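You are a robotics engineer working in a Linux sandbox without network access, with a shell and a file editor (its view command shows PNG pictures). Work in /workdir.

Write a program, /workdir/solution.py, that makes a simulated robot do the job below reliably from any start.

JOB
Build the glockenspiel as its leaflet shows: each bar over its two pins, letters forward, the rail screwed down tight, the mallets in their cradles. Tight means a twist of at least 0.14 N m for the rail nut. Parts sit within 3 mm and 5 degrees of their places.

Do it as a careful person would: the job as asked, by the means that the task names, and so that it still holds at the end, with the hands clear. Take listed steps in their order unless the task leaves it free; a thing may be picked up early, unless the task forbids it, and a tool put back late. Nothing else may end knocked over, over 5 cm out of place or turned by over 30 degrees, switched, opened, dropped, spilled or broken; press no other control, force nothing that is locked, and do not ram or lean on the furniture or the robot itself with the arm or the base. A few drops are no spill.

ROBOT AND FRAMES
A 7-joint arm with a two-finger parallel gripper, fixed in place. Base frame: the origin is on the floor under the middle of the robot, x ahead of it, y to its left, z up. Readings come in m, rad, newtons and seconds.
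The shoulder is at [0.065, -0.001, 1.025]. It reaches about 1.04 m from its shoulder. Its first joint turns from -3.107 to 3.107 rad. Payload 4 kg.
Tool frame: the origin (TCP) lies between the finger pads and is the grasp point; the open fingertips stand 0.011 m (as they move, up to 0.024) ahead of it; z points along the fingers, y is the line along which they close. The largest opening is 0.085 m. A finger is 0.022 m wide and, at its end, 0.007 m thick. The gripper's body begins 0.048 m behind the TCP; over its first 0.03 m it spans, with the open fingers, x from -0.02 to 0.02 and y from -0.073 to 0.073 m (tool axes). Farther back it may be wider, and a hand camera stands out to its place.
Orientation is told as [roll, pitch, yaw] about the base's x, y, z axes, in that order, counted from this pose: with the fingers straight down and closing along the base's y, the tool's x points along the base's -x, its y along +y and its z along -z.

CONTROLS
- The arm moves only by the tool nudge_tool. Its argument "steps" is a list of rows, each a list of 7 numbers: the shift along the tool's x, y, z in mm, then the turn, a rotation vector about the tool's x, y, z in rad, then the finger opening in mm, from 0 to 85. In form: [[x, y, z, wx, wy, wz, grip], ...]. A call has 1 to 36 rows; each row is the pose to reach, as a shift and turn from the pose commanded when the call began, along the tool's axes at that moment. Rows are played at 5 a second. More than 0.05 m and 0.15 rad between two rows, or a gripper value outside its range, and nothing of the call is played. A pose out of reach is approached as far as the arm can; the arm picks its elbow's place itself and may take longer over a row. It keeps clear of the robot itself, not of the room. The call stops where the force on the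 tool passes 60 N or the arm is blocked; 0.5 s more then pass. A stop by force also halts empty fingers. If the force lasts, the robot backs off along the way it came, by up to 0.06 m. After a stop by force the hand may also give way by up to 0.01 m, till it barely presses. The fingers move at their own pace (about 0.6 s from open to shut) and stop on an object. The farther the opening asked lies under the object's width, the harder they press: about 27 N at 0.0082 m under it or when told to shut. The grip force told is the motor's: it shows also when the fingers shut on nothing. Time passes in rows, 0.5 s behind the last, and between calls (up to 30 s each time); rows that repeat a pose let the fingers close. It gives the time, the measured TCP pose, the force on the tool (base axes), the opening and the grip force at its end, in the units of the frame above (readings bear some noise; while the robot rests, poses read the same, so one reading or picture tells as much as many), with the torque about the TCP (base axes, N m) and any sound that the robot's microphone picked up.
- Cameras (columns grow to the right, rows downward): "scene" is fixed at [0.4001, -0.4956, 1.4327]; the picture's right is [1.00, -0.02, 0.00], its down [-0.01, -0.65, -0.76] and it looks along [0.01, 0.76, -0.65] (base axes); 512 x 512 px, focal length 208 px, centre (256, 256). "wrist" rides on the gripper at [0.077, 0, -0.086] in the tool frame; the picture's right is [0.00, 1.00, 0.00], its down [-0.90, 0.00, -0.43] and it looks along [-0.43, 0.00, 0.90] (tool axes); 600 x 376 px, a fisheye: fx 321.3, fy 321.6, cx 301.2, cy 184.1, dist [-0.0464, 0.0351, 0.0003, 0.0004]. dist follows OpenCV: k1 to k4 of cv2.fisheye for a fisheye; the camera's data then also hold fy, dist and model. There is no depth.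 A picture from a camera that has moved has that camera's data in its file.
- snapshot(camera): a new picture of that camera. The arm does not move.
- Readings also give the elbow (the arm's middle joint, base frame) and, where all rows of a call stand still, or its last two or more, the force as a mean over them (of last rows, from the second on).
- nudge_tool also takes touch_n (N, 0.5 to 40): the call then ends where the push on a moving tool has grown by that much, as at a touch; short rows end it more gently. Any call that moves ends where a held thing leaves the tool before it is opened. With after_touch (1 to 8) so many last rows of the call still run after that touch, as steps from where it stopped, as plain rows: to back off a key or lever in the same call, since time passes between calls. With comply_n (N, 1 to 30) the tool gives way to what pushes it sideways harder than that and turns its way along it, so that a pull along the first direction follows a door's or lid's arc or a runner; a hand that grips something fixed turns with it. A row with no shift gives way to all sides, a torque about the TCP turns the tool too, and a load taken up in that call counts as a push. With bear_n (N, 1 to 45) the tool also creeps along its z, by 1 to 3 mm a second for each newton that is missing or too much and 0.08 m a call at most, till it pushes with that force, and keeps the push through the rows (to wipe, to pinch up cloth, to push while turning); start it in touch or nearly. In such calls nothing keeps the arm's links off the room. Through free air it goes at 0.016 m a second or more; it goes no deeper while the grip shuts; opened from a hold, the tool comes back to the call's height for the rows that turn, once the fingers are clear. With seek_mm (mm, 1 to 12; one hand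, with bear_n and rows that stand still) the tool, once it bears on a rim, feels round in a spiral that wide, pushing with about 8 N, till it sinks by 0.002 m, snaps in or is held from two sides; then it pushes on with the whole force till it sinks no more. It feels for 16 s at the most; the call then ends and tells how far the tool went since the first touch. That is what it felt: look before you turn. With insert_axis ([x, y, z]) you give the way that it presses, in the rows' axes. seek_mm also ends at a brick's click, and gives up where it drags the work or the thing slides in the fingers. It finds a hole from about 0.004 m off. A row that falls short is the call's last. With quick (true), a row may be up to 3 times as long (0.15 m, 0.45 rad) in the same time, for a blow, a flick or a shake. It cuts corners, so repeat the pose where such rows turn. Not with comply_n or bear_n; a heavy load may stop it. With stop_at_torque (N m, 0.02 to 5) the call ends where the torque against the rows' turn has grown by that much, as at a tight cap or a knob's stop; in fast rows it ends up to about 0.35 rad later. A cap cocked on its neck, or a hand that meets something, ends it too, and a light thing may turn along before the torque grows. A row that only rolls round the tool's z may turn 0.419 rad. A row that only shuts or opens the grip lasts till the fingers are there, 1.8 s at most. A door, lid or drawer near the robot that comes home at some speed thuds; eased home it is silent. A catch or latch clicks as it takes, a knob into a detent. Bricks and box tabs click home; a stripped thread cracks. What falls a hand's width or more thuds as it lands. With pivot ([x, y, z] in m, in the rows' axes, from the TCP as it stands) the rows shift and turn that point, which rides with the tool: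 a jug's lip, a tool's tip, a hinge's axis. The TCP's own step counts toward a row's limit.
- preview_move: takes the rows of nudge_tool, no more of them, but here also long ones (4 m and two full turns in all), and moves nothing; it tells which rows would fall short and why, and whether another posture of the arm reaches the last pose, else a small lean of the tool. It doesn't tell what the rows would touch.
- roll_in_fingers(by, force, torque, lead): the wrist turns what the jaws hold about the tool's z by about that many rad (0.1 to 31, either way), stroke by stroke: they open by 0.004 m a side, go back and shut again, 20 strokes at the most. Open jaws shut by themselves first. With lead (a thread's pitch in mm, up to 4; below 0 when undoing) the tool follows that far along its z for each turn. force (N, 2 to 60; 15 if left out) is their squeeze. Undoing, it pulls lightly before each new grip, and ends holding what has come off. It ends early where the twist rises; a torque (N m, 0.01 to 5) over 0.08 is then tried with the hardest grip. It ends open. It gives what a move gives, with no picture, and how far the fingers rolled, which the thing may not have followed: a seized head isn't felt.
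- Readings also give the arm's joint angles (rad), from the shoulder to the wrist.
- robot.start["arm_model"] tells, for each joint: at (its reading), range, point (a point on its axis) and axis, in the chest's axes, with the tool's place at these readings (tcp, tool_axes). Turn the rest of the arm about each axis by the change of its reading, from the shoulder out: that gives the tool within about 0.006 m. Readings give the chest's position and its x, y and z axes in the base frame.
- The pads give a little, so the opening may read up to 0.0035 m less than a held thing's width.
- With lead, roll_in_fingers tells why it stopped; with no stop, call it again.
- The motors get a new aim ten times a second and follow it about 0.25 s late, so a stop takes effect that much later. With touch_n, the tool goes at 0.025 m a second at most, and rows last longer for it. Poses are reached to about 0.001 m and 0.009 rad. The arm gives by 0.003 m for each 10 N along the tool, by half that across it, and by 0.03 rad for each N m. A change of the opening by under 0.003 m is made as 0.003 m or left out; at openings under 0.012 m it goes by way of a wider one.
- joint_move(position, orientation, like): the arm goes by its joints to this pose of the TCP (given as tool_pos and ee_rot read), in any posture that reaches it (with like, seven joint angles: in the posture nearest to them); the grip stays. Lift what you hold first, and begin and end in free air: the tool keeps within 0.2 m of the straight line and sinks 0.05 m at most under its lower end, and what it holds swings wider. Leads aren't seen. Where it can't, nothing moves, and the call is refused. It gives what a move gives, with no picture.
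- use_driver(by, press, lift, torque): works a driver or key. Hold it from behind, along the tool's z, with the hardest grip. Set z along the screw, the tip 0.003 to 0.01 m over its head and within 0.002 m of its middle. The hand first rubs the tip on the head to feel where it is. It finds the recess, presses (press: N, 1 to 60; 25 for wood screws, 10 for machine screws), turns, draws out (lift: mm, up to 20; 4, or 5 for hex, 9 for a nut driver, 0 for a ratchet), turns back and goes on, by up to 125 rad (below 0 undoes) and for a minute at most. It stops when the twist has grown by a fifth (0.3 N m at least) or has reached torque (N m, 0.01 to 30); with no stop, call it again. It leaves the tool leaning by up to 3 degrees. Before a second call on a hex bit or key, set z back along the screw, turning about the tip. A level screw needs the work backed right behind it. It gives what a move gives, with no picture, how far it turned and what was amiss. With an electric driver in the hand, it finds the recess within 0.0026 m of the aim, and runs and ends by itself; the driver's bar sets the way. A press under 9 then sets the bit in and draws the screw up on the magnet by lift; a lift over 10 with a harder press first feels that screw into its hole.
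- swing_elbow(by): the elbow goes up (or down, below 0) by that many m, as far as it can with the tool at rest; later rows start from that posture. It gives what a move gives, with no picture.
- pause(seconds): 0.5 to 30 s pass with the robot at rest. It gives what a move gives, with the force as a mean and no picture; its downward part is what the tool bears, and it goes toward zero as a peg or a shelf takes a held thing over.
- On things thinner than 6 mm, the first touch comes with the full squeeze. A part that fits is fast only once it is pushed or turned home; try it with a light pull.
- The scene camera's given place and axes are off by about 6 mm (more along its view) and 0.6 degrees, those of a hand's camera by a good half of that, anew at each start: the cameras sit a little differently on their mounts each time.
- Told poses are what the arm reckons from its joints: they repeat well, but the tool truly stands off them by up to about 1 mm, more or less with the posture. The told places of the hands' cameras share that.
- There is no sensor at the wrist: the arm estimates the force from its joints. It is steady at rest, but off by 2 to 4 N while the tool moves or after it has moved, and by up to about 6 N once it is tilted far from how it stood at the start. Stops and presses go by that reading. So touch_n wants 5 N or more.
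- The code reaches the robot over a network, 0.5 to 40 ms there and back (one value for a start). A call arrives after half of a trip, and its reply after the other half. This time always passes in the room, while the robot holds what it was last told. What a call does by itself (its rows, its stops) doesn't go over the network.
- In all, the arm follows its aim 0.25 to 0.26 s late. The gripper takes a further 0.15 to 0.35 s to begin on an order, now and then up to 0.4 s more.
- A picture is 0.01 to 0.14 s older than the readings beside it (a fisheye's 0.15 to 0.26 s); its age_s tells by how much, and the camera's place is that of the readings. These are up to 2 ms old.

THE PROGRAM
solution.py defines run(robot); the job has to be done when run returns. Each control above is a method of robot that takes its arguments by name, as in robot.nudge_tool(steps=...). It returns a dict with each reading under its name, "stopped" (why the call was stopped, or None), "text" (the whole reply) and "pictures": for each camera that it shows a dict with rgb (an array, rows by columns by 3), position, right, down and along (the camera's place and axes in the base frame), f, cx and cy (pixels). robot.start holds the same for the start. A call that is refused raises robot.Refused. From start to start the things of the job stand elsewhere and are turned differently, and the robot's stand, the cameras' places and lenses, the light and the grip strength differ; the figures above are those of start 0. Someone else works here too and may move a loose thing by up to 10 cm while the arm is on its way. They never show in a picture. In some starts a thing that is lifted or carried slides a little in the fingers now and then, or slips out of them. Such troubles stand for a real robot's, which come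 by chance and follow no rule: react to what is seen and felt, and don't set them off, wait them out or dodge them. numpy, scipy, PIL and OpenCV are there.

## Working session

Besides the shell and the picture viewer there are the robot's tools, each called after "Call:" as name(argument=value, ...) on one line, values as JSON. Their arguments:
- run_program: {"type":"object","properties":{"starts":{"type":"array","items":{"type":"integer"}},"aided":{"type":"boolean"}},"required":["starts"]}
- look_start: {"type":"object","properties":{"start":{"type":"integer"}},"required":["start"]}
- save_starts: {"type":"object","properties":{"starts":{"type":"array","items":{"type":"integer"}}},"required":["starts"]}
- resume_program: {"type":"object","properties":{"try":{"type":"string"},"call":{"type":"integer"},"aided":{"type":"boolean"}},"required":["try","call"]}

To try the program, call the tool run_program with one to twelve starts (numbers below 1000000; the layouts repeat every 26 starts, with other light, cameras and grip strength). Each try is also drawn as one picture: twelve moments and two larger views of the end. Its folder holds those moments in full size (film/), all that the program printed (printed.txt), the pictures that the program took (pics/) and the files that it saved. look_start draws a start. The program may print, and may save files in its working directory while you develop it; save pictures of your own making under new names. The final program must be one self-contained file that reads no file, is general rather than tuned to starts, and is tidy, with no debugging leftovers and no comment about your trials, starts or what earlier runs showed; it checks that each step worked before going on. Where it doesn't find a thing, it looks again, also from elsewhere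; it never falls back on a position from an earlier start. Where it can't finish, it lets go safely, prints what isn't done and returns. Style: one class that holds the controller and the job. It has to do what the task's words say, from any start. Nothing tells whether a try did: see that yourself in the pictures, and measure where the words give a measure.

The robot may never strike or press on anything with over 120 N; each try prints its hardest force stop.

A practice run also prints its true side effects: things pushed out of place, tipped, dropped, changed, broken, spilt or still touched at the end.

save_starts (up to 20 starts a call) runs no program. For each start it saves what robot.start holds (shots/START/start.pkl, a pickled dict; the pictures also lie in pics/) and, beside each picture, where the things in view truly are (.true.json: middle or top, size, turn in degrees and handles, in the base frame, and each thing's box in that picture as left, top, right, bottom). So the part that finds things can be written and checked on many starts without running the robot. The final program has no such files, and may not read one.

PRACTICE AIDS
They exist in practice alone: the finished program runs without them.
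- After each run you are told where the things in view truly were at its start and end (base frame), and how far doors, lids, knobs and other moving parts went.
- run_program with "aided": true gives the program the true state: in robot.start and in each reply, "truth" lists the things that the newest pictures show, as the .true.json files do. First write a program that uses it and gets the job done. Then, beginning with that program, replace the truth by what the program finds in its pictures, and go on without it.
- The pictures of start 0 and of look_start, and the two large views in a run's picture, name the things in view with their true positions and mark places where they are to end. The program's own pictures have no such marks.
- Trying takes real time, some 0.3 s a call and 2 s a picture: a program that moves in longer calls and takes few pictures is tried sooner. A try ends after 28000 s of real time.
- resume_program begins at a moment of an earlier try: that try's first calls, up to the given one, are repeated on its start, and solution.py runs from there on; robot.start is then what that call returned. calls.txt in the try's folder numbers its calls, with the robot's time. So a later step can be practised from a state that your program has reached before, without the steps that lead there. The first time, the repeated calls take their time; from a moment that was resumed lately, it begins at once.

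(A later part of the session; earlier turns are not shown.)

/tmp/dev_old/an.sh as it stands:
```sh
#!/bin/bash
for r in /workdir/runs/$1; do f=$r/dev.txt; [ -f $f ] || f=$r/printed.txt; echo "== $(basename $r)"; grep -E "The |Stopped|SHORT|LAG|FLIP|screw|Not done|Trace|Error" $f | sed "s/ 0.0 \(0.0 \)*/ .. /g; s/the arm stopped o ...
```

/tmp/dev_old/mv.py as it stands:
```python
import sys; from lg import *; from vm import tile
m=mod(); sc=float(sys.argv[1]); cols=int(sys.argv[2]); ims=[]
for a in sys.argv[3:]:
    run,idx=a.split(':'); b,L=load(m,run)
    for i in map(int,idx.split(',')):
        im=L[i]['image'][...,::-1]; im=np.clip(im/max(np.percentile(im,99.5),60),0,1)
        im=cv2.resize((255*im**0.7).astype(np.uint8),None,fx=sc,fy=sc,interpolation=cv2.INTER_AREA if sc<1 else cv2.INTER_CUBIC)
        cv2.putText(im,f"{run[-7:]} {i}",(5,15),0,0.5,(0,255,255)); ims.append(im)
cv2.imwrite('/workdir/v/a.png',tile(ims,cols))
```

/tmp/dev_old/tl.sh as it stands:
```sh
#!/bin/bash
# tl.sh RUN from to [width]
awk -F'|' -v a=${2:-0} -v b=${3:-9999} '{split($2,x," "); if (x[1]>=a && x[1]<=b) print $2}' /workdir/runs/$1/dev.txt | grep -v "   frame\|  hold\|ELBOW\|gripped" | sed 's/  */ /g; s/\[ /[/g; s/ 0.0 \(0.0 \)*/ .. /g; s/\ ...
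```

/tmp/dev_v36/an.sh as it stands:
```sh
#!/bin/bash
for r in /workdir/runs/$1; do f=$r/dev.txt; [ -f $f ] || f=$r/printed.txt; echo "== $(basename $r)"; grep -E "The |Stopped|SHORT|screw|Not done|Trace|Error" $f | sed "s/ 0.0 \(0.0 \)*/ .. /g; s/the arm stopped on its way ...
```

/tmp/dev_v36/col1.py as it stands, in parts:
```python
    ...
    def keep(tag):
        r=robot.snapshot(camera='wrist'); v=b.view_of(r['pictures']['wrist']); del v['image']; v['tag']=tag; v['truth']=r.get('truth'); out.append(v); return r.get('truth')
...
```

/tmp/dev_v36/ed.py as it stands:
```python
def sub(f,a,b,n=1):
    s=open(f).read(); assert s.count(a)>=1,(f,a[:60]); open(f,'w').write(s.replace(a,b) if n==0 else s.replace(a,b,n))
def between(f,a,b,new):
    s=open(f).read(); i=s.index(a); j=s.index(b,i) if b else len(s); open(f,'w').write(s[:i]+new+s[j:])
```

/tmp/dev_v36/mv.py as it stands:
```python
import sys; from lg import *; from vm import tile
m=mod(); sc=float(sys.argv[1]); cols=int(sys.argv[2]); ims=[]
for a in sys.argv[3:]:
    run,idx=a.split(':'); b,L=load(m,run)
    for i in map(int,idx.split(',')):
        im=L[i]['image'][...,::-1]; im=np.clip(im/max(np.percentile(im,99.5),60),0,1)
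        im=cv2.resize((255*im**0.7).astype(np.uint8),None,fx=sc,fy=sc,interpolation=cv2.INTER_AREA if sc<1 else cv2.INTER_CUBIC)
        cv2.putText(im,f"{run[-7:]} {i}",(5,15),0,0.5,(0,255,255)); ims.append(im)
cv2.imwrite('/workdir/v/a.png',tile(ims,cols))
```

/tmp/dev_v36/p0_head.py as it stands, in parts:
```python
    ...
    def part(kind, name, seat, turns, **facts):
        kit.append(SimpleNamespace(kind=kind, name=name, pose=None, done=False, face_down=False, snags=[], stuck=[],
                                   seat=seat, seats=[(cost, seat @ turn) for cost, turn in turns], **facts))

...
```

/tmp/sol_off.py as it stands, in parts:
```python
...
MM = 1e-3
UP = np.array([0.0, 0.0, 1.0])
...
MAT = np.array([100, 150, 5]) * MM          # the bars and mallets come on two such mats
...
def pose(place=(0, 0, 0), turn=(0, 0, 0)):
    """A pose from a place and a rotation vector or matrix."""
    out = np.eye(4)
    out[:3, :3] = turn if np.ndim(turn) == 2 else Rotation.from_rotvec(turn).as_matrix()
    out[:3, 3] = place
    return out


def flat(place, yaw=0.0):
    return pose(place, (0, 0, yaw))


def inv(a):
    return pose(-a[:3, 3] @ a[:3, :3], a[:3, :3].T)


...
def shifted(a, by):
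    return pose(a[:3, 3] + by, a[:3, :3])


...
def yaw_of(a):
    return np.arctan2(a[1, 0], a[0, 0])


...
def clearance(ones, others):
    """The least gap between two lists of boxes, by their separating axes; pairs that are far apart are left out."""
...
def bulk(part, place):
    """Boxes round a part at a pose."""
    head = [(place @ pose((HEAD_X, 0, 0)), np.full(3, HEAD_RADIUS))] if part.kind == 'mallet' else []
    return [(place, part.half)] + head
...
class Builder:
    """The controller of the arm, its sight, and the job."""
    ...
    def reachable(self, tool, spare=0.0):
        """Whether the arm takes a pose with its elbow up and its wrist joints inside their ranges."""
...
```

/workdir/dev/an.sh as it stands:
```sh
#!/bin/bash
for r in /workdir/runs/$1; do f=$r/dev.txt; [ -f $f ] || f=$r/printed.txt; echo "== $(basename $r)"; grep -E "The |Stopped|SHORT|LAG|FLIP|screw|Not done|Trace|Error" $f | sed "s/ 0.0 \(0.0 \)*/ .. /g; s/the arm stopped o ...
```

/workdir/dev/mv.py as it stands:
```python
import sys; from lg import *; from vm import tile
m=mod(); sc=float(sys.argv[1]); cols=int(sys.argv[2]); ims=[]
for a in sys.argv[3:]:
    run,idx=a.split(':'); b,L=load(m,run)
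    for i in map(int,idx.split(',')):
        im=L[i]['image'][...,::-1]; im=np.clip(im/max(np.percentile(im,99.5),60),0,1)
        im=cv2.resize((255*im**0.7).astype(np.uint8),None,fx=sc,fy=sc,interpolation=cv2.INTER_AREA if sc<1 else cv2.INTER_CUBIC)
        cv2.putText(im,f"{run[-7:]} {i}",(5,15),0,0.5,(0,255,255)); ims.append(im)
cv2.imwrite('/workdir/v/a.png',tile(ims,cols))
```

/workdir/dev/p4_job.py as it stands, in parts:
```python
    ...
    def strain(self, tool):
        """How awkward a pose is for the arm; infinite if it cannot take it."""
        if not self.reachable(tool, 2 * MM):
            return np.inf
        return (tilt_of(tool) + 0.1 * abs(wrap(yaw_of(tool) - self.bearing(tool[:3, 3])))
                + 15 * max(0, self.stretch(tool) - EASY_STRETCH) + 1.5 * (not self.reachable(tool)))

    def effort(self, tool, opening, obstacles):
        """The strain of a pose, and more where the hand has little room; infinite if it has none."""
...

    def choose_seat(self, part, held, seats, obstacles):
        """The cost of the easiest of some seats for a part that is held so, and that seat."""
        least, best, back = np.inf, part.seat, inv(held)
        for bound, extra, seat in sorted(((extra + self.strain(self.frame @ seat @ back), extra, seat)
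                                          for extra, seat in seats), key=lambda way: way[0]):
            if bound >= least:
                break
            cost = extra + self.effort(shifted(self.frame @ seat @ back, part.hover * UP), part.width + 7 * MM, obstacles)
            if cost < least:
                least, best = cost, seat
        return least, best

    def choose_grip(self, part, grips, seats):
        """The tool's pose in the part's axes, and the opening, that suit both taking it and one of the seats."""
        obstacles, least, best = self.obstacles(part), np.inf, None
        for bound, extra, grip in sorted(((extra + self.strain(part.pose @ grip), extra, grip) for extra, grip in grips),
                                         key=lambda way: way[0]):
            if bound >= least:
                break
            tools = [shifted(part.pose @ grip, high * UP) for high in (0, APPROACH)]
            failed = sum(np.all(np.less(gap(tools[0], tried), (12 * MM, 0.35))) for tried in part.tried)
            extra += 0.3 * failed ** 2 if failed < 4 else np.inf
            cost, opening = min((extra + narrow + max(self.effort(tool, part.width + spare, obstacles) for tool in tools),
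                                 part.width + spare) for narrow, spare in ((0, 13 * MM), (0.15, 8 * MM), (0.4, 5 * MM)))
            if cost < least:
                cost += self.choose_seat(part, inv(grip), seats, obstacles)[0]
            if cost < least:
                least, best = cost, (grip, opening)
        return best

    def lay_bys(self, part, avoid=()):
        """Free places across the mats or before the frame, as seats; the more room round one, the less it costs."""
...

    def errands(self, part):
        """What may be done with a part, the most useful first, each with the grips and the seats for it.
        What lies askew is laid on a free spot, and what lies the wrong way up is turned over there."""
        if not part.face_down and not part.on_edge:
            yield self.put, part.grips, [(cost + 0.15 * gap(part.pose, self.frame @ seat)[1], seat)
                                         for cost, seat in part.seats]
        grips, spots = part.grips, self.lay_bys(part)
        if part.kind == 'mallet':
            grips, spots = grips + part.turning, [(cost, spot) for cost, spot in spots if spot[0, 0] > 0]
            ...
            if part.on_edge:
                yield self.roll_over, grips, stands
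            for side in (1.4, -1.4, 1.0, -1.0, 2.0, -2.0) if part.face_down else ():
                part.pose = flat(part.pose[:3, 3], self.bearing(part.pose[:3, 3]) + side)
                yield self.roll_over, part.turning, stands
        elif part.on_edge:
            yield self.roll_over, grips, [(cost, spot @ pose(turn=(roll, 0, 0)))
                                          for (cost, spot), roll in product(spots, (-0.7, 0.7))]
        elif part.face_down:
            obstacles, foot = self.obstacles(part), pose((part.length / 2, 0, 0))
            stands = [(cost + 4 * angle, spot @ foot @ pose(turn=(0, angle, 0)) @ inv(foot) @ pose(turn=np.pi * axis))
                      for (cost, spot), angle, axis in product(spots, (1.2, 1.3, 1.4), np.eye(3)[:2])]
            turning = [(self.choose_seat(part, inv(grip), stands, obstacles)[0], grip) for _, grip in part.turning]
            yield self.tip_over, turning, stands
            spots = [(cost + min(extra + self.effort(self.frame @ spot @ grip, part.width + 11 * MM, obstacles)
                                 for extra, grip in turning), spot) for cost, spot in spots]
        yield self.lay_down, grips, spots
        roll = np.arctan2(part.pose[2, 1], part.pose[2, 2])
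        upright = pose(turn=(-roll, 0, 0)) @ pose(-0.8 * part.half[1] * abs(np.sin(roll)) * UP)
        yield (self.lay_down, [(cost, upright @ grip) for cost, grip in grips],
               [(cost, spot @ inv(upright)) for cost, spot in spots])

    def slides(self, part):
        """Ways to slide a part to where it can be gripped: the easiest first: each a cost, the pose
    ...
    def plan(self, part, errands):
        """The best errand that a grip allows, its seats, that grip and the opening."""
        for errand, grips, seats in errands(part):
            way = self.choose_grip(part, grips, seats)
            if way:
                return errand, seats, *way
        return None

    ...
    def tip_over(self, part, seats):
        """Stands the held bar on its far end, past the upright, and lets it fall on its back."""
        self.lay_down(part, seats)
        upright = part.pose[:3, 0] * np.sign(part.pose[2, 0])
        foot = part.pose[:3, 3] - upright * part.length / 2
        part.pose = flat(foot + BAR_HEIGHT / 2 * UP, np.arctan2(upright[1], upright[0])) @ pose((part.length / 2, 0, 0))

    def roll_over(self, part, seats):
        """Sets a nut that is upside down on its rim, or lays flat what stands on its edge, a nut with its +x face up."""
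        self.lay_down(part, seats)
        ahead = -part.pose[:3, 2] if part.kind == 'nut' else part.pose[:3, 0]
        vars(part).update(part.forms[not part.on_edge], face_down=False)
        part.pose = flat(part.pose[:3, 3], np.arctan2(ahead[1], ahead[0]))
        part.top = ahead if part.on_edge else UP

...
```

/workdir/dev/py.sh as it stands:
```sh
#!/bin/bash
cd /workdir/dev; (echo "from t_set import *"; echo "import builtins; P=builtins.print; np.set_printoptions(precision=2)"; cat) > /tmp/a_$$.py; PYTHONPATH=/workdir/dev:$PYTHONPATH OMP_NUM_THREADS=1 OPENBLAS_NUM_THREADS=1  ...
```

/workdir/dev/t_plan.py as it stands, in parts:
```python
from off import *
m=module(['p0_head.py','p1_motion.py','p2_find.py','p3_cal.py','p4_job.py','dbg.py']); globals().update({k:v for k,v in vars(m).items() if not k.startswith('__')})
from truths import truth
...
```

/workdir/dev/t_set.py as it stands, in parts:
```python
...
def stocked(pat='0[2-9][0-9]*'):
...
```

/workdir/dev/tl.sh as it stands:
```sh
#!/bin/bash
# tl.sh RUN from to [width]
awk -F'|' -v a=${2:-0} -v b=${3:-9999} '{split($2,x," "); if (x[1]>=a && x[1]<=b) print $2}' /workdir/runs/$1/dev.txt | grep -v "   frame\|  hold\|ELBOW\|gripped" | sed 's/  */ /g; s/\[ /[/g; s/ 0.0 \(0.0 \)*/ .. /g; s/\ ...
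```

Call:
run_program(starts=[74,75,76,77,79,80,81,82])

```text
start 74: the program ran to its end; ended at 1135 s after 721 calls; force stops 0; side effects: none; picture: runs/062_start74/film.png
truly, at the start (base frame, m): glockenspiel frame middle [0.564, 0.282, 0.756], turned -47.0 degrees; tone bar middle [0.283, 0.404, 0.742], turned -44.0 degrees; tone bar middle [0.775, -0.049, 0.742], turned -39.0 degrees; tone bar middle [0.653, 0.049, 0.742], turned -39.0 degrees; tone bar middle [0.208, 0.476, 0.742], turned -44.0 degrees; tone bar middle [0.694, 0.016, 0.742], turned -39.0 degrees; tone bar middle [0.321, 0.367, 0.742], turned -44.0 degrees; tone bar middle [0.734, -0.017, 0.742], turned -39.0 degrees; tone bar middle [0.246, 0.44, 0.742], turned -44.0 degrees; keeper rail middle [0.434, 0.191, 0.729], turned -49.0 degrees; mallet middle [0.393, 0.549, 0.744], turned -44.0 degrees; mallet middle [0.83, 0.138, 0.744], turned -39.0 degrees; parts rest middle [0.306, 0.465, 0.738], turned -44.0 degrees; c six piano key middle [0.086, 0.676, 0.794], turned to -0.0 degrees (shut 0.0, open 3.0); b five piano key middle [0.064, 0.684, 0.794], turned to -0.0 degrees (shut 0.0, open 3.0); a sharp five piano key middle [0.086, 0.72, 0.8], turned to -0.0 degrees (shut 0.0, open 3.0)
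truly, at the end (base frame, m): glockenspiel frame middle [0.563, 0.282, 0.756], turned -47.0 degrees; tone bar middle [0.509, 0.38, 0.759], turned -47.0 degrees; tone bar middle [0.531, 0.358, 0.759], turned -47.0 degrees; tone bar middle [0.554, 0.337, 0.759], turned -47.0 degrees; tone bar middle [0.577, 0.315, 0.759], turned -47.0 degrees; tone bar middle [0.599, 0.294, 0.759], turned -47.0 degrees; tone bar middle [0.621, 0.272, 0.759], turned -47.0 degrees; tone bar middle [0.643, 0.25, 0.759], turned -48.0 degrees; tone bar middle [0.665, 0.229, 0.759], turned -47.0 degrees; keeper rail middle [0.613, 0.328, 0.772], turned -47.0 degrees; mallet middle [0.499, 0.217, 0.751], turned -47.0 degrees; mallet middle [0.517, 0.235, 0.751], turned -47.0 degrees; rail nut middle [0.513, 0.435, 0.782], turned -67.0 degrees; rail nut middle [0.712, 0.221, 0.782], turned -105.0 degrees; parts rest middle [0.306, 0.465, 0.738], turned -44.0 degrees; parts rest middle [0.752, 0.047, 0.738], turned -39.0 degrees
truly, parts that move: c six piano key turns from 0 (shut) to 3 (open) degrees: -0 at the start, -0 to -0 on the way, -0 at the end; b five piano key turns from 0 (shut) to 3 (open) degrees: -0 at the start, -0 to -0 on the way, -0 at the end; a sharp five piano key turns from 0 (shut) to 3 (open) degrees: -0 at the start, -0 to -0 on the way, -0 at the end
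left []

start 75: the program ran to its end; ended at 1083 s after 682 calls; force stops 0; side effects: none; picture: runs/062_start75/film.png
truly, at the start (base frame, m): glockenspiel frame middle [0.551, 0.361, 0.756], turned -40.0 degrees; tone bar middle [0.292, 0.482, 0.742], turned -44.0 degrees; tone bar middle [0.795, 0.031, 0.742], turned -41.0 degrees; tone bar middle [0.677, 0.133, 0.742], turned -41.0 degrees; tone bar middle [0.217, 0.554, 0.742], turned -44.0 degrees; tone bar middle [0.717, 0.099, 0.742], turned -41.0 degrees; tone bar middle [0.329, 0.446, 0.742], turned -44.0 degrees; tone bar middle [0.756, 0.065, 0.742], turned -41.0 degrees; tone bar middle [0.255, 0.518, 0.742], turned -44.0 degrees; keeper rail middle [0.424, 0.242, 0.729], turned -48.0 degrees; mallet middle [0.402, 0.627, 0.744], turned -44.0 degrees; mallet middle [0.857, 0.216, 0.744], turned -41.0 degrees; rail nut middle [0.335, 0.621, 0.736], turned 72.0 degrees; rail nut middle [0.959, 0.361, 0.731], turned 34.0 degrees; parts rest middle [0.315, 0.543, 0.738], turned -44.0 degrees; c six piano key middle [0.086, 0.747, 0.794], turned to -0.0 degrees (shut 0.0, open 3.0)
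truly, at the end (base frame, m): glockenspiel frame middle [0.55, 0.36, 0.756], turned -41.0 degrees; tone bar middle [0.484, 0.451, 0.759], turned -40.0 degrees; tone bar middle [0.509, 0.432, 0.759], turned -40.0 degrees; tone bar middle [0.535, 0.414, 0.759], turned -40.0 degrees; tone bar middle [0.558, 0.395, 0.759], turned -41.0 degrees; tone bar middle [0.584, 0.376, 0.759], turned -40.0 degrees; tone bar middle [0.608, 0.357, 0.759], turned -41.0 degrees; tone bar middle [0.634, 0.338, 0.759], turned -40.0 degrees; tone bar middle [0.657, 0.319, 0.759], turned -41.0 degrees; keeper rail middle [0.594, 0.411, 0.772], turned -41.0 degrees; mallet middle [0.493, 0.288, 0.751], turned -41.0 degrees; mallet middle [0.511, 0.308, 0.751], turned -41.0 degrees; rail nut middle [0.484, 0.507, 0.782], turned 36.0 degrees; rail nut middle [0.705, 0.316, 0.782], turned -47.0 degrees; parts rest middle [0.315, 0.543, 0.738], turned -44.0 degrees; parts rest middle [0.777, 0.128, 0.738], turned -41.0 degrees
truly, parts that move: c six piano key turns from 0 (shut) to 3 (open) degrees: -0 at the start, -0 to -0 on the way, -0 at the end
left []

start 76: the program ran to its end; ended at 1077 s after 687 calls; force stops 0; side effects: none; picture: runs/062_start76/film.png
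truly, at the start (base frame, m): glockenspiel frame middle [0.591, 0.456, 0.756], turned -48.0 degrees; tone bar middle [0.291, 0.537, 0.742], turned -44.0 degrees; tone bar middle [0.803, 0.112, 0.742], turned -44.0 degrees; tone bar middle [0.69, 0.22, 0.742], turned -44.0 degrees; tone bar middle [0.216, 0.61, 0.742], turned -44.0 degrees; tone bar middle [0.727, 0.184, 0.742], turned -44.0 degrees; tone bar middle [0.329, 0.501, 0.742], turned -44.0 degrees; tone bar middle [0.765, 0.148, 0.742], turned -44.0 degrees; tone bar middle [0.254, 0.573, 0.742], turned -44.0 degrees; keeper rail middle [0.472, 0.305, 0.729], turned -51.0 degrees; mallet middle [0.4, 0.683, 0.744], turned -44.0 degrees; mallet middle [0.874, 0.294, 0.744], turned -44.0 degrees; rail nut middle [0.449, 0.368, 0.731], turned -1.0 degrees; rail nut middle [0.591, 0.139, 0.731], turned 59.0 degrees; parts rest middle [0.314, 0.599, 0.738], turned -44.0 degrees
truly, at the end (base frame, m): glockenspiel frame middle [0.589, 0.455, 0.756], turned -48.0 degrees; tone bar middle [0.535, 0.553, 0.759], turned -48.0 degrees; tone bar middle [0.557, 0.532, 0.759], turned -48.0 degrees; tone bar middle [0.579, 0.51, 0.759], turned -48.0 degrees; tone bar middle [0.601, 0.488, 0.759], turned -48.0 degrees; tone bar middle [0.623, 0.466, 0.759], turned -48.0 degrees; tone bar middle [0.646, 0.445, 0.759], turned -48.0 degrees; tone bar middle [0.668, 0.423, 0.759], turned -48.0 degrees; tone bar middle [0.689, 0.401, 0.759], turned -48.0 degrees; keeper rail middle [0.638, 0.5, 0.772], turned -48.0 degrees; mallet middle [0.524, 0.391, 0.751], turned -48.0 degrees; mallet middle [0.543, 0.409, 0.751], turned -48.0 degrees; rail nut middle [0.541, 0.609, 0.782], turned -47.0 degrees; rail nut middle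 [0.737, 0.392, 0.782], turned -1.0 degrees; parts rest middle [0.315, 0.599, 0.738], turned -44.0 degrees; glockenspiel leaflet middle [0.73, 0.639, 0.858], turned -45.0 degrees
truly, parts that move: c six piano key turns from 0 (shut) to 3 (open) degrees: -0 at the start, -0 to -0 on the way, -0 at the end
left []

start 77: the program ran to its end; ended at 1044 s after 672 calls; force stops 0; side effects: none; picture: runs/062_start77/film.png
truly, at the start (base frame, m): glockenspiel frame middle [0.561, 0.363, 0.756], turned -47.0 degrees; tone bar middle [0.281, 0.48, 0.742], turned -48.0 degrees; tone bar middle [0.79, 0.035, 0.742], turned -34.0 degrees; tone bar middle [0.661, 0.122, 0.742], turned -34.0 degrees; tone bar middle [0.211, 0.558, 0.742], turned -48.0 degrees; tone bar middle [0.704, 0.093, 0.742], turned -34.0 degrees; tone bar middle [0.316, 0.442, 0.742], turned -48.0 degrees; tone bar middle [0.747, 0.064, 0.742], turned -34.0 degrees; tone bar middle [0.246, 0.519, 0.742], turned -48.0 degrees; keeper rail middle [0.433, 0.268, 0.729], turned -38.0 degrees; mallet middle [0.4, 0.618, 0.744], turned -48.0 degrees; mallet middle [0.829, 0.227, 0.744], turned -34.0 degrees; rail nut middle [0.312, 0.615, 0.736], turned 21.0 degrees; rail nut middle [0.89, 0.294, 0.731], turned 89.0 degrees; parts rest middle [0.308, 0.54, 0.738], turned -48.0 degrees
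truly, at the end (base frame, m): glockenspiel frame middle [0.561, 0.363, 0.756], turned -47.0 degrees; tone bar middle [0.506, 0.46, 0.759], turned -46.0 degrees; tone bar middle [0.529, 0.439, 0.759], turned -47.0 degrees; tone bar middle [0.552, 0.418, 0.759], turned -47.0 degrees; tone bar middle [0.573, 0.396, 0.759], turned -47.0 degrees; tone bar middle [0.597, 0.375, 0.759], turned -47.0 degrees; tone bar middle [0.619, 0.353, 0.759], turned -47.0 degrees; tone bar middle [0.641, 0.332, 0.759], turned -47.0 degrees; tone bar middle [0.663, 0.311, 0.759], turned -47.0 degrees; keeper rail middle [0.61, 0.408, 0.772], turned -47.0 degrees; mallet middle [0.497, 0.297, 0.751], turned -47.0 degrees; mallet middle [0.516, 0.316, 0.751], turned -47.0 degrees; rail nut middle [0.51, 0.516, 0.782], turned -11.0 degrees; rail nut middle [0.71, 0.302, 0.782], turned 75.0 degrees; parts rest middle [0.308, 0.54, 0.738], turned -48.0 degrees; parts rest middle [0.759, 0.129, 0.738], turned -34.0 degrees
truly, parts that move: c six piano key turns from 0 (shut) to 3 (open) degrees: -0 at the start, -0 to -0 on the way, -0 at the end
left []

start 79: the program ran to its end; ended at 1055 s after 664 calls; force stops 0; side effects: none; picture: runs/062_start79/film.png
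truly, at the start (base frame, m): glockenspiel frame middle [0.561, 0.366, 0.756], turned -46.0 degrees; tone bar middle [0.317, 0.499, 0.742], turned -45.0 degrees; tone bar middle [0.767, 0.063, 0.742], turned -46.0 degrees; tone bar middle [0.659, 0.175, 0.742], turned -46.0 degrees; tone bar middle [0.243, 0.572, 0.742], turned -45.0 degrees; tone bar middle [0.695, 0.138, 0.742], turned -46.0 degrees; tone bar middle [0.354, 0.462, 0.742], turned -45.0 degrees; tone bar middle [0.731, 0.1, 0.742], turned -46.0 degrees; tone bar middle [0.28, 0.535, 0.742], turned -45.0 degrees; keeper rail middle [0.451, 0.254, 0.729], turned -45.0 degrees; mallet middle [0.428, 0.643, 0.744], turned -45.0 degrees; mallet middle [0.846, 0.241, 0.744], turned -46.0 degrees; rail nut middle [0.341, 0.308, 0.731], turned -34.0 degrees; rail nut middle [0.501, 0.235, 0.731], turned -133.0 degrees; parts rest middle [0.34, 0.56, 0.738], turned -45.0 degrees
truly, at the end (base frame, m): glockenspiel frame middle [0.561, 0.366, 0.756], turned -47.0 degrees; tone bar middle [0.506, 0.464, 0.759], turned -47.0 degrees; tone bar middle [0.529, 0.442, 0.759], turned -47.0 degrees; tone bar middle [0.552, 0.422, 0.759], turned -47.0 degrees; tone bar middle [0.573, 0.4, 0.759], turned -46.0 degrees; tone bar middle [0.597, 0.378, 0.759], turned -46.0 degrees; tone bar middle [0.619, 0.358, 0.759], turned -46.0 degrees; tone bar middle [0.642, 0.336, 0.759], turned -47.0 degrees; tone bar middle [0.664, 0.314, 0.759], turned -46.0 degrees; keeper rail middle [0.61, 0.413, 0.772], turned -47.0 degrees; mallet middle [0.498, 0.3, 0.751], turned -46.0 degrees; mallet middle [0.516, 0.319, 0.751], turned -47.0 degrees; rail nut middle [0.51, 0.519, 0.782], turned -71.0 degrees; rail nut middle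 [0.71, 0.307, 0.782], turned -173.0 degrees; parts rest middle [0.341, 0.56, 0.738], turned -44.0 degrees; parts rest middle [0.757, 0.161, 0.738], turned -46.0 degrees
truly, parts that move: c six piano key turns from 0 (shut) to 3 (open) degrees: -0 at the start, -0 to -0 on the way, -0 at the end; a sharp five piano key turns from 0 (shut) to 3 (open) degrees: -0 at the start, -0 to -0 on the way, -0 at the end; b five piano key turns from 0 (shut) to 3 (open) degrees: -0 at the start, -0 to -0 on the way, -0 at the end
left []

start 80: the program ran to its end; ended at 1013 s after 638 calls; force stops 0; side effects: none; picture: runs/062_start80/film.png
truly, at the start (base frame, m): glockenspiel frame middle [0.464, 0.327, 0.756], turned -49.0 degrees; tone bar middle [0.189, 0.451, 0.742], turned -45.0 degrees; tone bar middle [0.647, -0.009, 0.742], turned -45.0 degrees; tone bar middle [0.536, 0.101, 0.742], turned -45.0 degrees; tone bar middle [0.116, 0.525, 0.742], turned -45.0 degrees; tone bar middle [0.573, 0.065, 0.742], turned -45.0 degrees; tone bar middle [0.226, 0.414, 0.742], turned -45.0 degrees; tone bar middle [0.61, 0.028, 0.742], turned -45.0 degrees; tone bar middle [0.153, 0.488, 0.742], turned -45.0 degrees; keeper rail middle [0.359, 0.207, 0.729], turned -46.0 degrees; mallet middle [0.302, 0.594, 0.744], turned -45.0 degrees; mallet middle [0.721, 0.172, 0.744], turned -45.0 degrees; rail nut middle [0.185, 0.585, 0.736], turned 146.0 degrees; rail nut middle [0.394, 0.114, 0.731], turned 77.0 degrees; parts rest middle [0.634, 0.089, 0.738], turned -45.0 degrees; glockenspiel leaflet middle [0.638, 0.522, 0.858], turned -45.0 degrees
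truly, at the end (base frame, m): glockenspiel frame middle [0.465, 0.328, 0.756], turned -49.0 degrees; tone bar middle [0.414, 0.428, 0.759], turned -50.0 degrees; tone bar middle [0.437, 0.405, 0.759], turned -49.0 degrees; tone bar middle [0.458, 0.383, 0.759], turned -50.0 degrees; tone bar middle [0.479, 0.361, 0.759], turned -50.0 degrees; tone bar middle [0.5, 0.339, 0.759], turned -50.0 degrees; tone bar middle [0.522, 0.316, 0.759], turned -49.0 degrees; tone bar middle [0.543, 0.294, 0.759], turned -49.0 degrees; tone bar middle [0.564, 0.27, 0.759], turned -49.0 degrees; keeper rail middle [0.516, 0.371, 0.772], turned -50.0 degrees; mallet middle [0.398, 0.265, 0.751], turned -49.0 degrees; mallet middle [0.418, 0.283, 0.751], turned -49.0 degrees; rail nut middle [0.421, 0.483, 0.782], turned 116.0 degrees; rail nut middle [0.611, 0.261, 0.782], turned 44.0 degrees; parts rest middle [0.634, 0.089, 0.738], turned -45.0 degrees; parts rest middle [0.214, 0.512, 0.738], turned -45.0 degrees
truly, parts that move: a sharp five piano key turns from 0 (shut) to 3 (open) degrees: -0 at the start, -0 to -0 on the way, -0 at the end; c six piano key turns from 0 (shut) to 3 (open) degrees: -0 at the start, -0 to -0 on the way, -0 at the end
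left []

start 81: the program ran to its end; ended at 1050 s after 617 calls; force stops 0; side effects: none; picture: runs/062_start81/film.png
truly, at the start (base frame, m): glockenspiel frame middle [0.598, 0.407, 0.756], turned -50.0 degrees; tone bar middle [0.354, 0.538, 0.742], turned -44.0 degrees; tone bar middle [0.788, 0.056, 0.742], turned -42.0 degrees; tone bar middle [0.672, 0.161, 0.742], turned -42.0 degrees; tone bar middle [0.28, 0.611, 0.742], turned -44.0 degrees; tone bar middle [0.711, 0.126, 0.742], turned -42.0 degrees; tone bar middle [0.391, 0.501, 0.742], turned -44.0 degrees; tone bar middle [0.75, 0.091, 0.742], turned -42.0 degrees; tone bar middle [0.317, 0.574, 0.742], turned -44.0 degrees; keeper rail middle [0.479, 0.284, 0.729], turned -45.0 degrees; mallet middle [0.464, 0.682, 0.744], turned -44.0 degrees; mallet middle [0.854, 0.24, 0.744], turned -42.0 degrees; rail nut middle [0.366, 0.667, 0.736], turned 82.0 degrees; parts rest middle [0.377, 0.599, 0.738], turned -44.0 degrees
truly, at the end (base frame, m): glockenspiel frame middle [0.599, 0.407, 0.756], turned -50.0 degrees; tone bar middle [0.55, 0.507, 0.759], turned -50.0 degrees; tone bar middle [0.57, 0.485, 0.759], turned -50.0 degrees; tone bar middle [0.593, 0.462, 0.759], turned -50.0 degrees; tone bar middle [0.614, 0.439, 0.759], turned -50.0 degrees; tone bar middle [0.634, 0.417, 0.759], turned -50.0 degrees; tone bar middle [0.656, 0.394, 0.759], turned -50.0 degrees; tone bar middle [0.678, 0.371, 0.759], turned -50.0 degrees; tone bar middle [0.806, 0.163, 0.732], turned 62.0 degrees; keeper rail middle [0.479, 0.284, 0.729], turned -45.0 degrees; mallet middle [0.464, 0.682, 0.744], turned -44.0 degrees; mallet middle [0.854, 0.24, 0.744], turned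 -42.0 degrees; rail nut middle [0.366, 0.667, 0.736], turned 82.0 degrees; parts rest middle [0.77, 0.153, 0.738], turned -42.0 degrees; patch lead middle [0.984, 0.048, 0.728]; patch lead middle [0.924, -0.012, 0.728]
truly, parts that move: c six piano key turns from 0 (shut) to 3 (open) degrees: -0 at the start, -0 to -0 on the way, -0 at the end; a sharp five piano key turns from 0 (shut) to 3 (open) degrees: -0 at the start, -0 to -0 on the way, -0 at the end; b five piano key turns from 0 (shut) to 3 (open) degrees: -0 at the start, -0 to -0 on the way, -0 at the end
left ['pink bar', 'rail', 'left nut', 'right nut', 'rear mallet', 'front mallet']

start 82: the program ran to its end; ended at 1051 s after 641 calls; force stops 0; side effects: none; picture: runs/062_start82/film.png
truly, at the start (base frame, m): glockenspiel frame middle [0.538, 0.326, 0.756], turned -41.0 degrees; tone bar middle [0.273, 0.468, 0.742], turned -46.0 degrees; tone bar middle [0.728, -0.032, 0.742], turned -47.0 degrees; tone bar middle [0.621, 0.082, 0.742], turned -47.0 degrees; tone bar middle [0.201, 0.543, 0.742], turned -46.0 degrees; tone bar middle [0.657, 0.044, 0.742], turned -47.0 degrees; tone bar middle [0.309, 0.43, 0.742], turned -46.0 degrees; tone bar middle [0.692, 0.006, 0.742], turned -47.0 degrees; tone bar middle [0.237, 0.506, 0.742], turned -46.0 degrees; keeper rail middle [0.388, 0.218, 0.729], turned -41.0 degrees; mallet middle [0.388, 0.609, 0.744], turned -46.0 degrees; mallet middle [0.809, 0.145, 0.744], turned -47.0 degrees; rail nut middle [0.311, 0.589, 0.736], turned 26.0 degrees; rail nut middle [0.533, 0.078, 0.731], turned -136.0 degrees; parts rest middle [0.718, 0.066, 0.738], turned -47.0 degrees
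truly, at the end (base frame, m): glockenspiel frame middle [0.538, 0.327, 0.756], turned -40.0 degrees; tone bar middle [0.473, 0.418, 0.759], turned -40.0 degrees; tone bar middle [0.498, 0.399, 0.759], turned -41.0 degrees; tone bar middle [0.523, 0.38, 0.759], turned -40.0 degrees; tone bar middle [0.548, 0.362, 0.759], turned -40.0 degrees; tone bar middle [0.572, 0.343, 0.759], turned -40.0 degrees; tone bar middle [0.597, 0.325, 0.759], turned -40.0 degrees; tone bar middle [0.621, 0.306, 0.759], turned -40.0 degrees; tone bar middle [0.646, 0.286, 0.759], turned -40.0 degrees; keeper rail middle [0.582, 0.378, 0.772], turned -41.0 degrees; mallet middle [0.482, 0.255, 0.751], turned -40.0 degrees; mallet middle [0.499, 0.275, 0.751], turned -40.0 degrees; rail nut middle [0.471, 0.473, 0.782], turned -13.0 degrees; rail nut middle [0.693, 0.284, 0.782], turned -152.0 degrees; parts rest middle [0.719, 0.067, 0.738], turned -47.0 degrees; glockenspiel leaflet middle [0.786, 0.433, 0.858], turned -48.0 degrees
truly, parts that move: c six piano key turns from 0 (shut) to 3 (open) degrees: -0 at the start, -0 to -0 on the way, -0 at the end; b five piano key turns from 0 (shut) to 3 (open) degrees: -0 at the start, -0 to -0 on the way, -0 at the end; a sharp five piano key turns from 0 (shut) to 3 (open) degrees: -0 at the start, -0 to -0 on the way, -0 at the end
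left []
```

```bash
cd /workdir/dev; ./an.sh '062*' 130 | grep -v "screw" | head -70; ./tl.sh 062_start81 0 999 150 | grep -i "pink\|slides" | head -24
```

```text
== 062_start74
91|21 The orange bar: stopped in row 5: the held thing left the tool
239|49 The pink bar: stopped in row 25: the held thing left the tool
337|68 The left nut: stopped in row 9: the held thing left the tool
702|87 The right nut: stopped in row 9: the held thing left the tool
1103|114 The front mallet: it does not sit in its place.
1135|123 The glockenspiel is built.
== 062_start75
73|17 The red bar: stopped in row 4: the held thing left the tool
657|79 LAG [0.0133 0.012 ] [ 0.42  1.48  0.47  0.34 -0.76  0.53  0.36]
1083|103 The glockenspiel is built.
== 062_start76
1077|106 The glockenspiel is built.
== 062_start77
1044|99 The glockenspiel is built.
== 062_start79
1055|96 The glockenspiel is built.
== 062_start80
1014|98 The glockenspiel is built.
== 062_start81
214|45 The pink bar: stopped in row 10: the held thing left the tool
256|51 The pink bar: there was no room for the fingers.
365|65 The pink bar: stopped in row 36: the held thing left the tool
403|72 The pink bar: there was no room for the fingers.
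783|132 The pink bar: it is not where it was.
866|143 The pink bar: it cannot be seated the way it is held.
1046|168 Stopped: the pink bar could not be fitted.
1050|168 Not done: pink bar, rail, left nut, right nut, rear mallet, front mallet.
== 062_start82
1051|99 The glockenspiel is built.
45 pink bar seen put [-308 -108 17 ] [0. 0 95] 1.0 tool [-309 -108 73] [-179 -8.48 95] 0.038000000000000006
45 The pink bar: stopped in row 10: the held thing left the tool; the commanded pose is now the measured one.
48 pink bar examined [-170 -56 8.38] [-32 -0.18 89] [0.03 0.96 0.96] 
51 pink bar examined [-170 -55 9.07] [32 0.09 -89] [0.96] 
51 slides [(0.7, False, [0.0, -41]), (1.4, True, [-22, 22]), (1.5, True, [0.0, -41]), (1.6, True, [29, -29]), (1.6, True, [-31, -0.0]), (1.9, True, [-
51 The pink bar: there was no room for the fingers.
55 pink bar examined [-168 -89 9.89] [37 0.24 -88] [0.94] 
55 slides [(0.3, False, [21, 1.0]), (0.3, False, [1.0, -21]), (1.3, True, [1.0, -21]), (1.3, True, [15, -14]), (1.3, True, [21, 1.0]), (1.3, True, [-1
55 The pink bar: there was no room for the fingers.
59 pink bar examined [-162 -88 12 ] [0 0. 89] [0.06 0.69 0.69] EDGE
60 pink bar seen roll_over [-162 -88 12 ] [0. 0 -90] 0.98 tool [-161 -88 68] [179 0. 89] 0.018000000000000002
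64 pink bar examined [323 -4.14 7.5 ] [0 0 -157] [0.97] 
65 pink bar seen tip_over [323 -4.21 7.5 ] [0 0 -157] 1.0 tool [279 -22 63] [179 -34 22 ] 0.038000000000000006
65 The pink bar: stopped in row 36: the held thing left the tool; the commanded pose is now the measured one.
69 pink bar examined [340 -1.06 7.5 ] [0 0 158] [0. 0.95 0.95] 
72 pink bar examined [340 -1.83 7.5 ] [0. 0. 158] [0.97] 
72 slides [(0.9, False, [-15, -38]), (1.7, True, [-15, -38]), (1.9, True, [-56, -25])]
72 The pink bar: there was no room for the fingers.
76 pink bar examined [330 -32 7.5 ] [0. 0 173] [0.36 0.97 0.97] 
77 pink bar seen lay_down [330 -31 7.5 ] [0. 0 173] 1.0 tool [285 -27 62] [179 -8.82 -6.57] 0.038000000000000006
81 pink bar examined [280 -4.31 7.5 ] [0. 0 -157] [0.97] 
82 pink bar seen lay_down [280 -4.28 7.5 ] [0. 0 -157] 1.0 tool [279 -4.73 63] [180 -17 22 ] 0.038000000000000006
86 pink bar examined [280 -3.86 7.5 ] [0 0 -157] [0.97] 
87 pink bar seen lay_down [280 -3.5 7.5 ] [0 0 -157] 1.0 tool [259 -13 62] [180 -8.42 22] 0.038000000000000006
```

```bash
cd /workdir/dev; ./tl.sh 062_start81 86 999 150 | grep -i "pink\|slides" | head -40; python mv.py 0.8 3 062_start81:64,86,142
```

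```text
86 pink bar examined [280 -3.86 7.5 ] [0 0 -157] [0.97] 
87 pink bar seen lay_down [280 -3.5 7.5 ] [0 0 -157] 1.0 tool [259 -13 62] [180 -8.42 22] 0.038000000000000006
91 pink bar examined [279 -3.4 7.5 ] [0 0 -157] [0.97] 
92 pink bar seen lay_down [280 -3.27 7.5 ] [0 0 -157] 1.0 tool [278 -4.03 63] [180 -17 22] 0.038000000000000006
96 pink bar examined [280 -3.49 7.5 ] [0 0 -157] [0.97] 
97 pink bar seen lay_down [280 -3.04 7.5 ] [0 0 -157] 1.0 tool [299 5.08 63] [179 -17 22] 0.038000000000000006
101 pink bar examined [280 -3.92 7.5 ] [0 0 -157] [0.97] 
102 pink bar seen lay_down [280 -3.46 7.5 ] [0 0 -157] 1.0 tool [259 -12 63] [-179 -8.77 23 ] 0.038000000000000006
106 pink bar examined [279 -4.24 7.5 ] [0 0 -157] [0.97] 
107 pink bar seen lay_down [280 -3.74 7.5 ] [0 0 -157] 1.0 tool [237 -21 62] [180 -8.59 22] 0.038000000000000006
111 pink bar examined [280 -3.83 7.5 ] [0. 0. -157] [0.97] 
112 pink bar seen lay_down [279 -3.38 7.5 ] [0. 0. -157] 1.0 tool [299 4.99 63] [179 -17 22] 0.038000000000000006
116 pink bar examined [280 -3.87 7.5 ] [0 0 -156] [0.97] 
117 pink bar seen lay_down [280 -3.99 7.5 ] [0 0 -156] 1.0 tool [264 -11 63] [179 -34 23] 0.038000000000000006
121 pink bar examined [320 2.26 7.5 ] [0 0 -157] [0.97] 
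122 pink bar seen lay_down [320 2.68 7.5 ] [0 0 -157] 1.0 tool [318 1.86 63] [179 -17 22] 0.038000000000000006
126 pink bar examined [280 -4.46 7.5 ] [0 0 -157] [0.97] 
127 pink bar seen lay_down [280 -3.74 7.5 ] [0 0 -157] 1.0 tool [238 -21 62] [-179 -8.48 22] 0.038000000000000006
131 pink bar examined [280 -3.76 9. ] [-1.15 1.08 -156] [0.97] 
132 pink bar seen lay_down [280 -3.1 9.02] [-1.16 1.07 -157] 0.57 tool [269 -9.55 62] [178 1.09 -156 ] 0.038000000000000006
132 The pink bar: it is not where it was.
136 pink bar examined [280 -4.47 7.5 ] [0 0 -157] [0.97] 
137 pink bar seen lay_down [281 -3.06 7.5 ] [0 0. -157] 1.0 tool [249 -17 61] [179 -0.11 -156] 0.038000000000000006
141 pink bar examined [281 -19 7.5 ] [0. 0. -172] [0.97] 
142 pink bar seen put [280 -19 7.5 ] [0. 0 -172] 0.82 tool [281 -19 61] [179 0. -172] 0.038000000000000006
143 The pink bar: it cannot be seated the way it is held.
147 pink bar examined [278 -11 7.5 ] [0. 0 -171] [0.97] 
148 pink bar seen lay_down [278 -11 7.5 ] [0. 0 -171] 1.0 tool [289 -10 63] [179 -17 8.28] 0.038000000000000006
152 pink bar examined [280 -3.19 7.5 ] [0 0 -157] [0.97] 
153 pink bar seen lay_down [281 -3.55 7.5 ] [0 0 -156] 1.0 tool [264 -9.88 62] [180 -34 22] 0.038000000000000006
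157 pink bar examined [319 1.81 7.5 ] [0 0 -157] [0.97] 
158 pink bar seen lay_down [319 1.93 7.5 ] [0 0 -157] 1.0 tool [318 1.49 63] [-179 -17 22] 0.038000000000000006
162 pink bar examined [280 -3.54 7.5 ] [0. 0 -157] [0.97] 
163 pink bar seen lay_down [280 -3.42 7.5 ] [0. 0 -157] 1.0 tool [243 -19 63] [-179 -34 22] 0.038000000000000006
167 pink bar examined [320 2.32 7.5 ] [0 0 -157] [0.97] 
168 pink bar seen lay_down [319 2.65 7.5 ] [0 0 -157] 0.96 tool [337 9.52 64] [-179 -26 22] 0.038000000000000006
168 Stopped: the pink bar could not be fitted.
168 Not done: pink bar, rail, left nut, right nut, rear mallet, front mallet.
```

View /workdir/v/a.png

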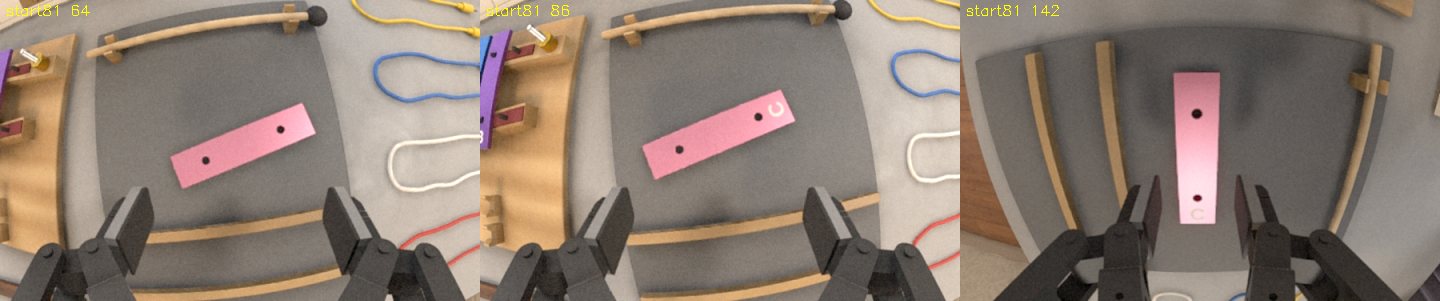

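```bash
cd /workdir/dev; cat t_plan.py; python - <<'E'
from ed import *
between('p4_job.py',"""        elif part.face_down:
            obstacles, foot""","""        yield self.lay_down, grips, spots
""","""        elif part.face_down:
            foot = pose((part.length / 2, 0, 0))
            stands = [(cost + 4 * angle, spot @ foot @ pose(turn=(0, angle, 0)) @ inv(foot) @ pose(turn=np.pi * axis))
                      for (cost, spot), angle, axis in product(spots, (1.2, 1.3, 1.4), np.eye(3)[:2])]
            yield self.tip_over, part.turning, stands
            spots = self.handy(part, spots, part.turning, stands)
        elif part.kind == 'bar':
            spots = self.handy(part, spots, grips[::2], part.seats)
""")
sub('p4_job.py',"""    def errands(self, part):""",'''    def handy(self, part, spots, grips, seats):
        """The spots, each with the added cost of taking a part on from there, by one of the grips to one of the seats."""
        obstacles, rated = self.obstacles(part), []
        grips = [(extra + self.choose_seat(part, inv(grip), seats, obstacles)[0], grip) for extra, grip in grips]
        for cost, spot in spots:
            tools = [(extra, self.frame @ spot @ grip) for extra, grip in grips if extra < np.inf]
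            rated.append((cost + self.easiest(tools, part.width + 11 * MM, obstacles)[0], spot))
        return rated

    def errands(self, part):''')
between('p4_job.py',"    def choose_seat(","    def choose_grip(",'''    def easiest(self, tools, opening, obstacles):
        """The least sum of cost and effort among some tool poses, each with a cost, and the index of that pose."""
        least, best = np.inf, 0
        for bound, index in sorted((cost + self.strain(tool), index) for index, (cost, tool) in enumerate(tools)):
            if bound >= least:
                break
            least, best = min((least, best), (tools[index][0] + self.effort(tools[index][1], opening, obstacles), index))
        return least, best

    def choose_seat(self, part, held, seats, obstacles):
        """The cost of the easiest of some seats for a part that is held so, and that seat."""
        frame, back = shifted(self.frame, part.hover * UP), inv(held)
        cost, index = self.easiest([(extra, frame @ seat @ back) for extra, seat in seats], part.width + 7 * MM, obstacles)
        return cost, seats[index][1] if seats else part.seat

''')
E
./mk.sh p4_job.py dbg.py
cat > t_chain.txt <<'E'
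import time
m.print=lambda *a:None
H=int(os.environ.get('H',0)); K=os.environ.get('K','bar'); N=int(os.environ.get('N',6))
def step(b,p):
    pl=b.plan(p,b.errands)
    if not pl:
        w=b.slides(p)
        if not w: return 'STUCK'
        p.pose=shifted(p.pose,w[0][3]); return 'slide'
    e,seats,grip,op=pl; p.tried.append(p.pose@grip)
    c,seat=b.choose_seat(p,inv(grip),seats,b.obstacles(p)); n=e.__name__
    if n=='put': return 'put'+('!' if not b.reachable(b.frame@seat@grip) else '')
    p.pose=b.frame@seat; b.lay_down=lambda *a:None
    if n=='tip_over': m.Builder.tip_over(b,p,seats); p.face_down=False; p.pose=p.pose@flat((0,0,0),np.pi*0)
    elif n=='roll_over': m.Builder.roll_over(b,p,seats); p.pose[2,3]=b.table+MAT[2]+p.half[2]
    else: p.pose=flat(p.pose[:3,3],yaw_of(p.pose))
    del b.lay_down
    return n[:4]
for k,(run,b,L) in enumerate(stocked()):
    if k%2!=H: continue
    rng=np.random.default_rng(k); out=[]; t=time.time(); keep=[p.pose for p in b.kit]
    for n in range(N):
        i={'bar':rng.choice([0,3,5,6,7]),'rail':8,'nut':9+rng.integers(2),'mallet':11+rng.integers(2)}[K]; p=b.kit[i]
        for j,q in enumerate(b.kit): q.pose=keep[j]; q.done=j<i; q.tried=[]; q.face_down=False
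        sp=b.lay_bys(p)
        if not sp: out.append('nospot'); continue
        for _ in range(50):
            s=b.frame@sp[rng.integers(len(sp))][1]@flat((0,0,0),rng.uniform(-1,1)*{'bar':1.5,'rail':0.1,'nut':3,'mallet':0.4}[K])
            if clearance(bulk(p,shifted(s,2*MM*UP)),b.obstacles(p))>-8*MM*(K=='mallet'): break
        p.pose=s; p.face_down=K in('bar','nut') and n%3==2; ch=['D' if p.face_down else '']
        while len(ch)<9 and not ch[-1].startswith(('put','STUCK')): ch.append(step(b,p))
        out.append('-'.join(ch))
    P(run[-7:],round(time.time()-t),*out)
E
(H=0 N=9 timeout 550 ./py.sh < t_chain.txt > /tmp/c0 &  H=1 N=9 timeout 550 ./py.sh < t_chain.txt > /tmp/c1; wait); cat /tmp/c0 /tmp/c1
```

```text
from off import *
m=module(['p0_head.py','p1_motion.py','p2_find.py','p3_cal.py','p4_job.py','dbg.py']); globals().update({k:v for k,v in vars(m).items() if not k.startswith('__')})
from truths import truth
extra={s%26:T for s,b,V,T in sets(m)}
for s in map(int,sys.argv[1:]):
    r=Dummy(); r.start=pickle.load(open(f'/workdir/shots/{s}/start.pkl','rb')); b=Builder(r); T=extra.get(s,truth(s))
    tp=lambda t:flat(t['centre'],np.radians(t['yaw']))
    t=[t for t in T if t['name']=='glockenspiel frame'][0]; b.frame=flat((*t['centre'][:2],0.725),np.radians(t['yaw']))
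    for t in T:
        if 'leaflet' in t['name']: b.leaflet=flat((*t['centre'][:2],0.725),np.radians(t['yaw']))@pose((0,-0.095,0))
    def play(poses,opening=None,**k):
        b.aim=poses[-1]; b.opening=opening or b.opening; b.reading=dict(b.reading,tool_pos=b.aim[:3,3],ee_rot=Rotation.from_matrix(b.aim[:3,:3]@np.diag([-1.,1,-1])).as_euler('xyz'))
    b.play=play; b.lift_elbow=lambda:None; b.look=lambda:1; t0=time.time(); b.aim=hand(apply(b.frame,(0,-0.1,0.2)),0.7,0.3)
    for p in b.kit:
        name={'bar':'tone bar','rail':'keeper rail','nut':'rail nut','mallet':'mallet'}[p.kind]
        tt=[t for t in T if t['name']==name and (p.kind!='bar' or abs(t['size'][1]-p.length)<0.001)]
        tt=tt[int(p.name[:5] in('right','front')):]
        if tt: p.pose=tp(tt[0])@flat((0,0,0.0005*(p.kind=='bar')),np.pi/2*(p.kind=='bar'))
    b.mats=b.find_mats(); b.survey=lambda *a:[]; b.take_stock(); out=[]
    for p in b.kit:
        if p.pose is None: p.done=True; p.pose=b.frame@p.seat; continue
        try:
            if p.kind=='nut' and len(b.close_views(p,p.pose))<3: out.append('FEWVIEWS')
            w=b.choose_grip(p,p.grips,p.seats)
            if w is None: raise Setback('no room')
            g,o=w; G=p.pose@g; b.travel(shifted(G,APPROACH*UP),o); b.part,b.held=p,inv(g); b.aim=shifted(G,0.02*UP)
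            c,seat=b.choose_seat(p,b.held,p.seats,b.obstacles()); H=shifted(b.frame@seat,(p.hover+0.01)*UP)@g; b.travel(H); b.part=None; b.aim=shifted(H,0.01*UP)
            if p.kind=='nut' and (tilt_of(G)>0.5 or o<0.03): out.append(f"{p.kind[0]}{tilt_of(G):.2f}/{b.stretch(G)*1e3:.0f}/{o*1e3:.0f}"+(f"/roll{tilt_of(seat):.2f}/{b.stretch(H):.3f}" if p.kind=='rail' and tilt_of(seat)>0 else '')+(f"/L{clearance(placed(G,hand_boxes(o)),b.obstacles()[-1:])*1e3:.0f}/s{b.choose_stroke(p)[1]}" if p.kind=='nut' else ''))
        except (Setback,Failure) as e: out.append(f'{p.name}:{e}'.upper()); b.part=None
        p.done=True
    print(s,' '.join(out),round(time.time()-t0))
start82 8 -put -put D-lay_-tip_-put -put -put D-lay_-tip_-put -put -put D-lay_-tip_-put
start80 15 -put -put D-lay_-tip_-put -put -put D-lay_-tip_-put -lay_-put -lay_-put D-lay_-tip_-put
start77 13 -put -slide-put D-lay_-tip_-put -put -put D-tip_-lay_-put -put -put D-lay_-tip_-lay_-put
start75 6 -put -put D-tip_-put -put -slide-put D-tip_-put -put -put! D-lay_-tip_-put
_start9 10 -put -slide-put D-lay_-tip_-put -put -put D-tip_-put -put -put D-lay_-tip_-put
_start6 11 -put -put D-tip_-put -slide-put -put D-lay_-tip_-put -put -put D-lay_-tip_-put
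start73 12 -slide-put -put D-lay_-tip_-put -put -put D-lay_-tip_-put -put -put! D-lay_-tip_-put
start71 5 -put -put D-tip_-put -put -put D-tip_-put -put -put D-lay_-tip_-put
start69 11 -put -put D-lay_-tip_-put -put -lay_-put D-tip_-put -put -slide-slide-put D-tip_-put
start67 11 -put -put D-tip_-put -lay_-put -put D-tip_-put -lay_-put -STUCK D-lay_-tip_-put
start65 9 -put -put D-lay_-tip_-put -put -lay_-put D-tip_-put -put -put D-lay_-tip_-put
start64 9 -put -put D-lay_-tip_-put -put -put D-tip_-put -put -put D-lay_-tip_-put
start78 6 -put -put D-lay_-tip_-put -put -put D-lay_-tip_-put -put -put D-tip_-put
start81 16 -slide-lay_-put! -lay_-put D-tip_-lay_-put -put -slide-put D-slide-lay_-tip_-lay_-put -lay_-put -put D-slide-tip_-lay_-put
start79 5 -put -put D-tip_-put -put -put D-slide-tip_-put -put -put D-lay_-tip_-put
start76 9 -slide-lay_-put -put D-tip_-put -put -put D-tip_-put -lay_-put -slide-lay_-put D-tip_-put
start74 10 -lay_-put -put D-lay_-tip_-put -put -put D-lay_-tip_-put -put -put D-lay_-tip_-put
_start7 7 -put -put D-tip_-put -put -put D-tip_-put -slide-put -put D-lay_-tip_-put
_start5 9 -put -put D-lay_-tip_-put -put -put D-tip_-put -lay_-put -put D-slide-lay_-tip_-put
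start72 3 -put -put D-tip_-put -lay_-put -put D-tip_-put -put -put D-tip_-put
start70 6 -slide-put -lay_-put D-tip_-put -put -put D-lay_-tip_-put -put -put D-tip_-put
start68 11 -lay_-put -lay_-put D-lay_-tip_-put -put -put D-lay_-tip_-put -slide-put -slide-lay_-put D-tip_-put
start66 1 -put -put D-tip_-put -put -put D-tip_-put -put -put D-tip_-put
start60 9 -put -lay_-put D-lay_-tip_-put -put -put D-lay_-tip_-put -put -put D-tip_-put
start62 5 -put -put D-tip_-put -put -put D-tip_-put -put -put D-lay_-tip_-put
start63 9 -put -put D-lay_-tip_-put -put -put D-lay_-tip_-put -put -put D-lay_-tip_-put
```

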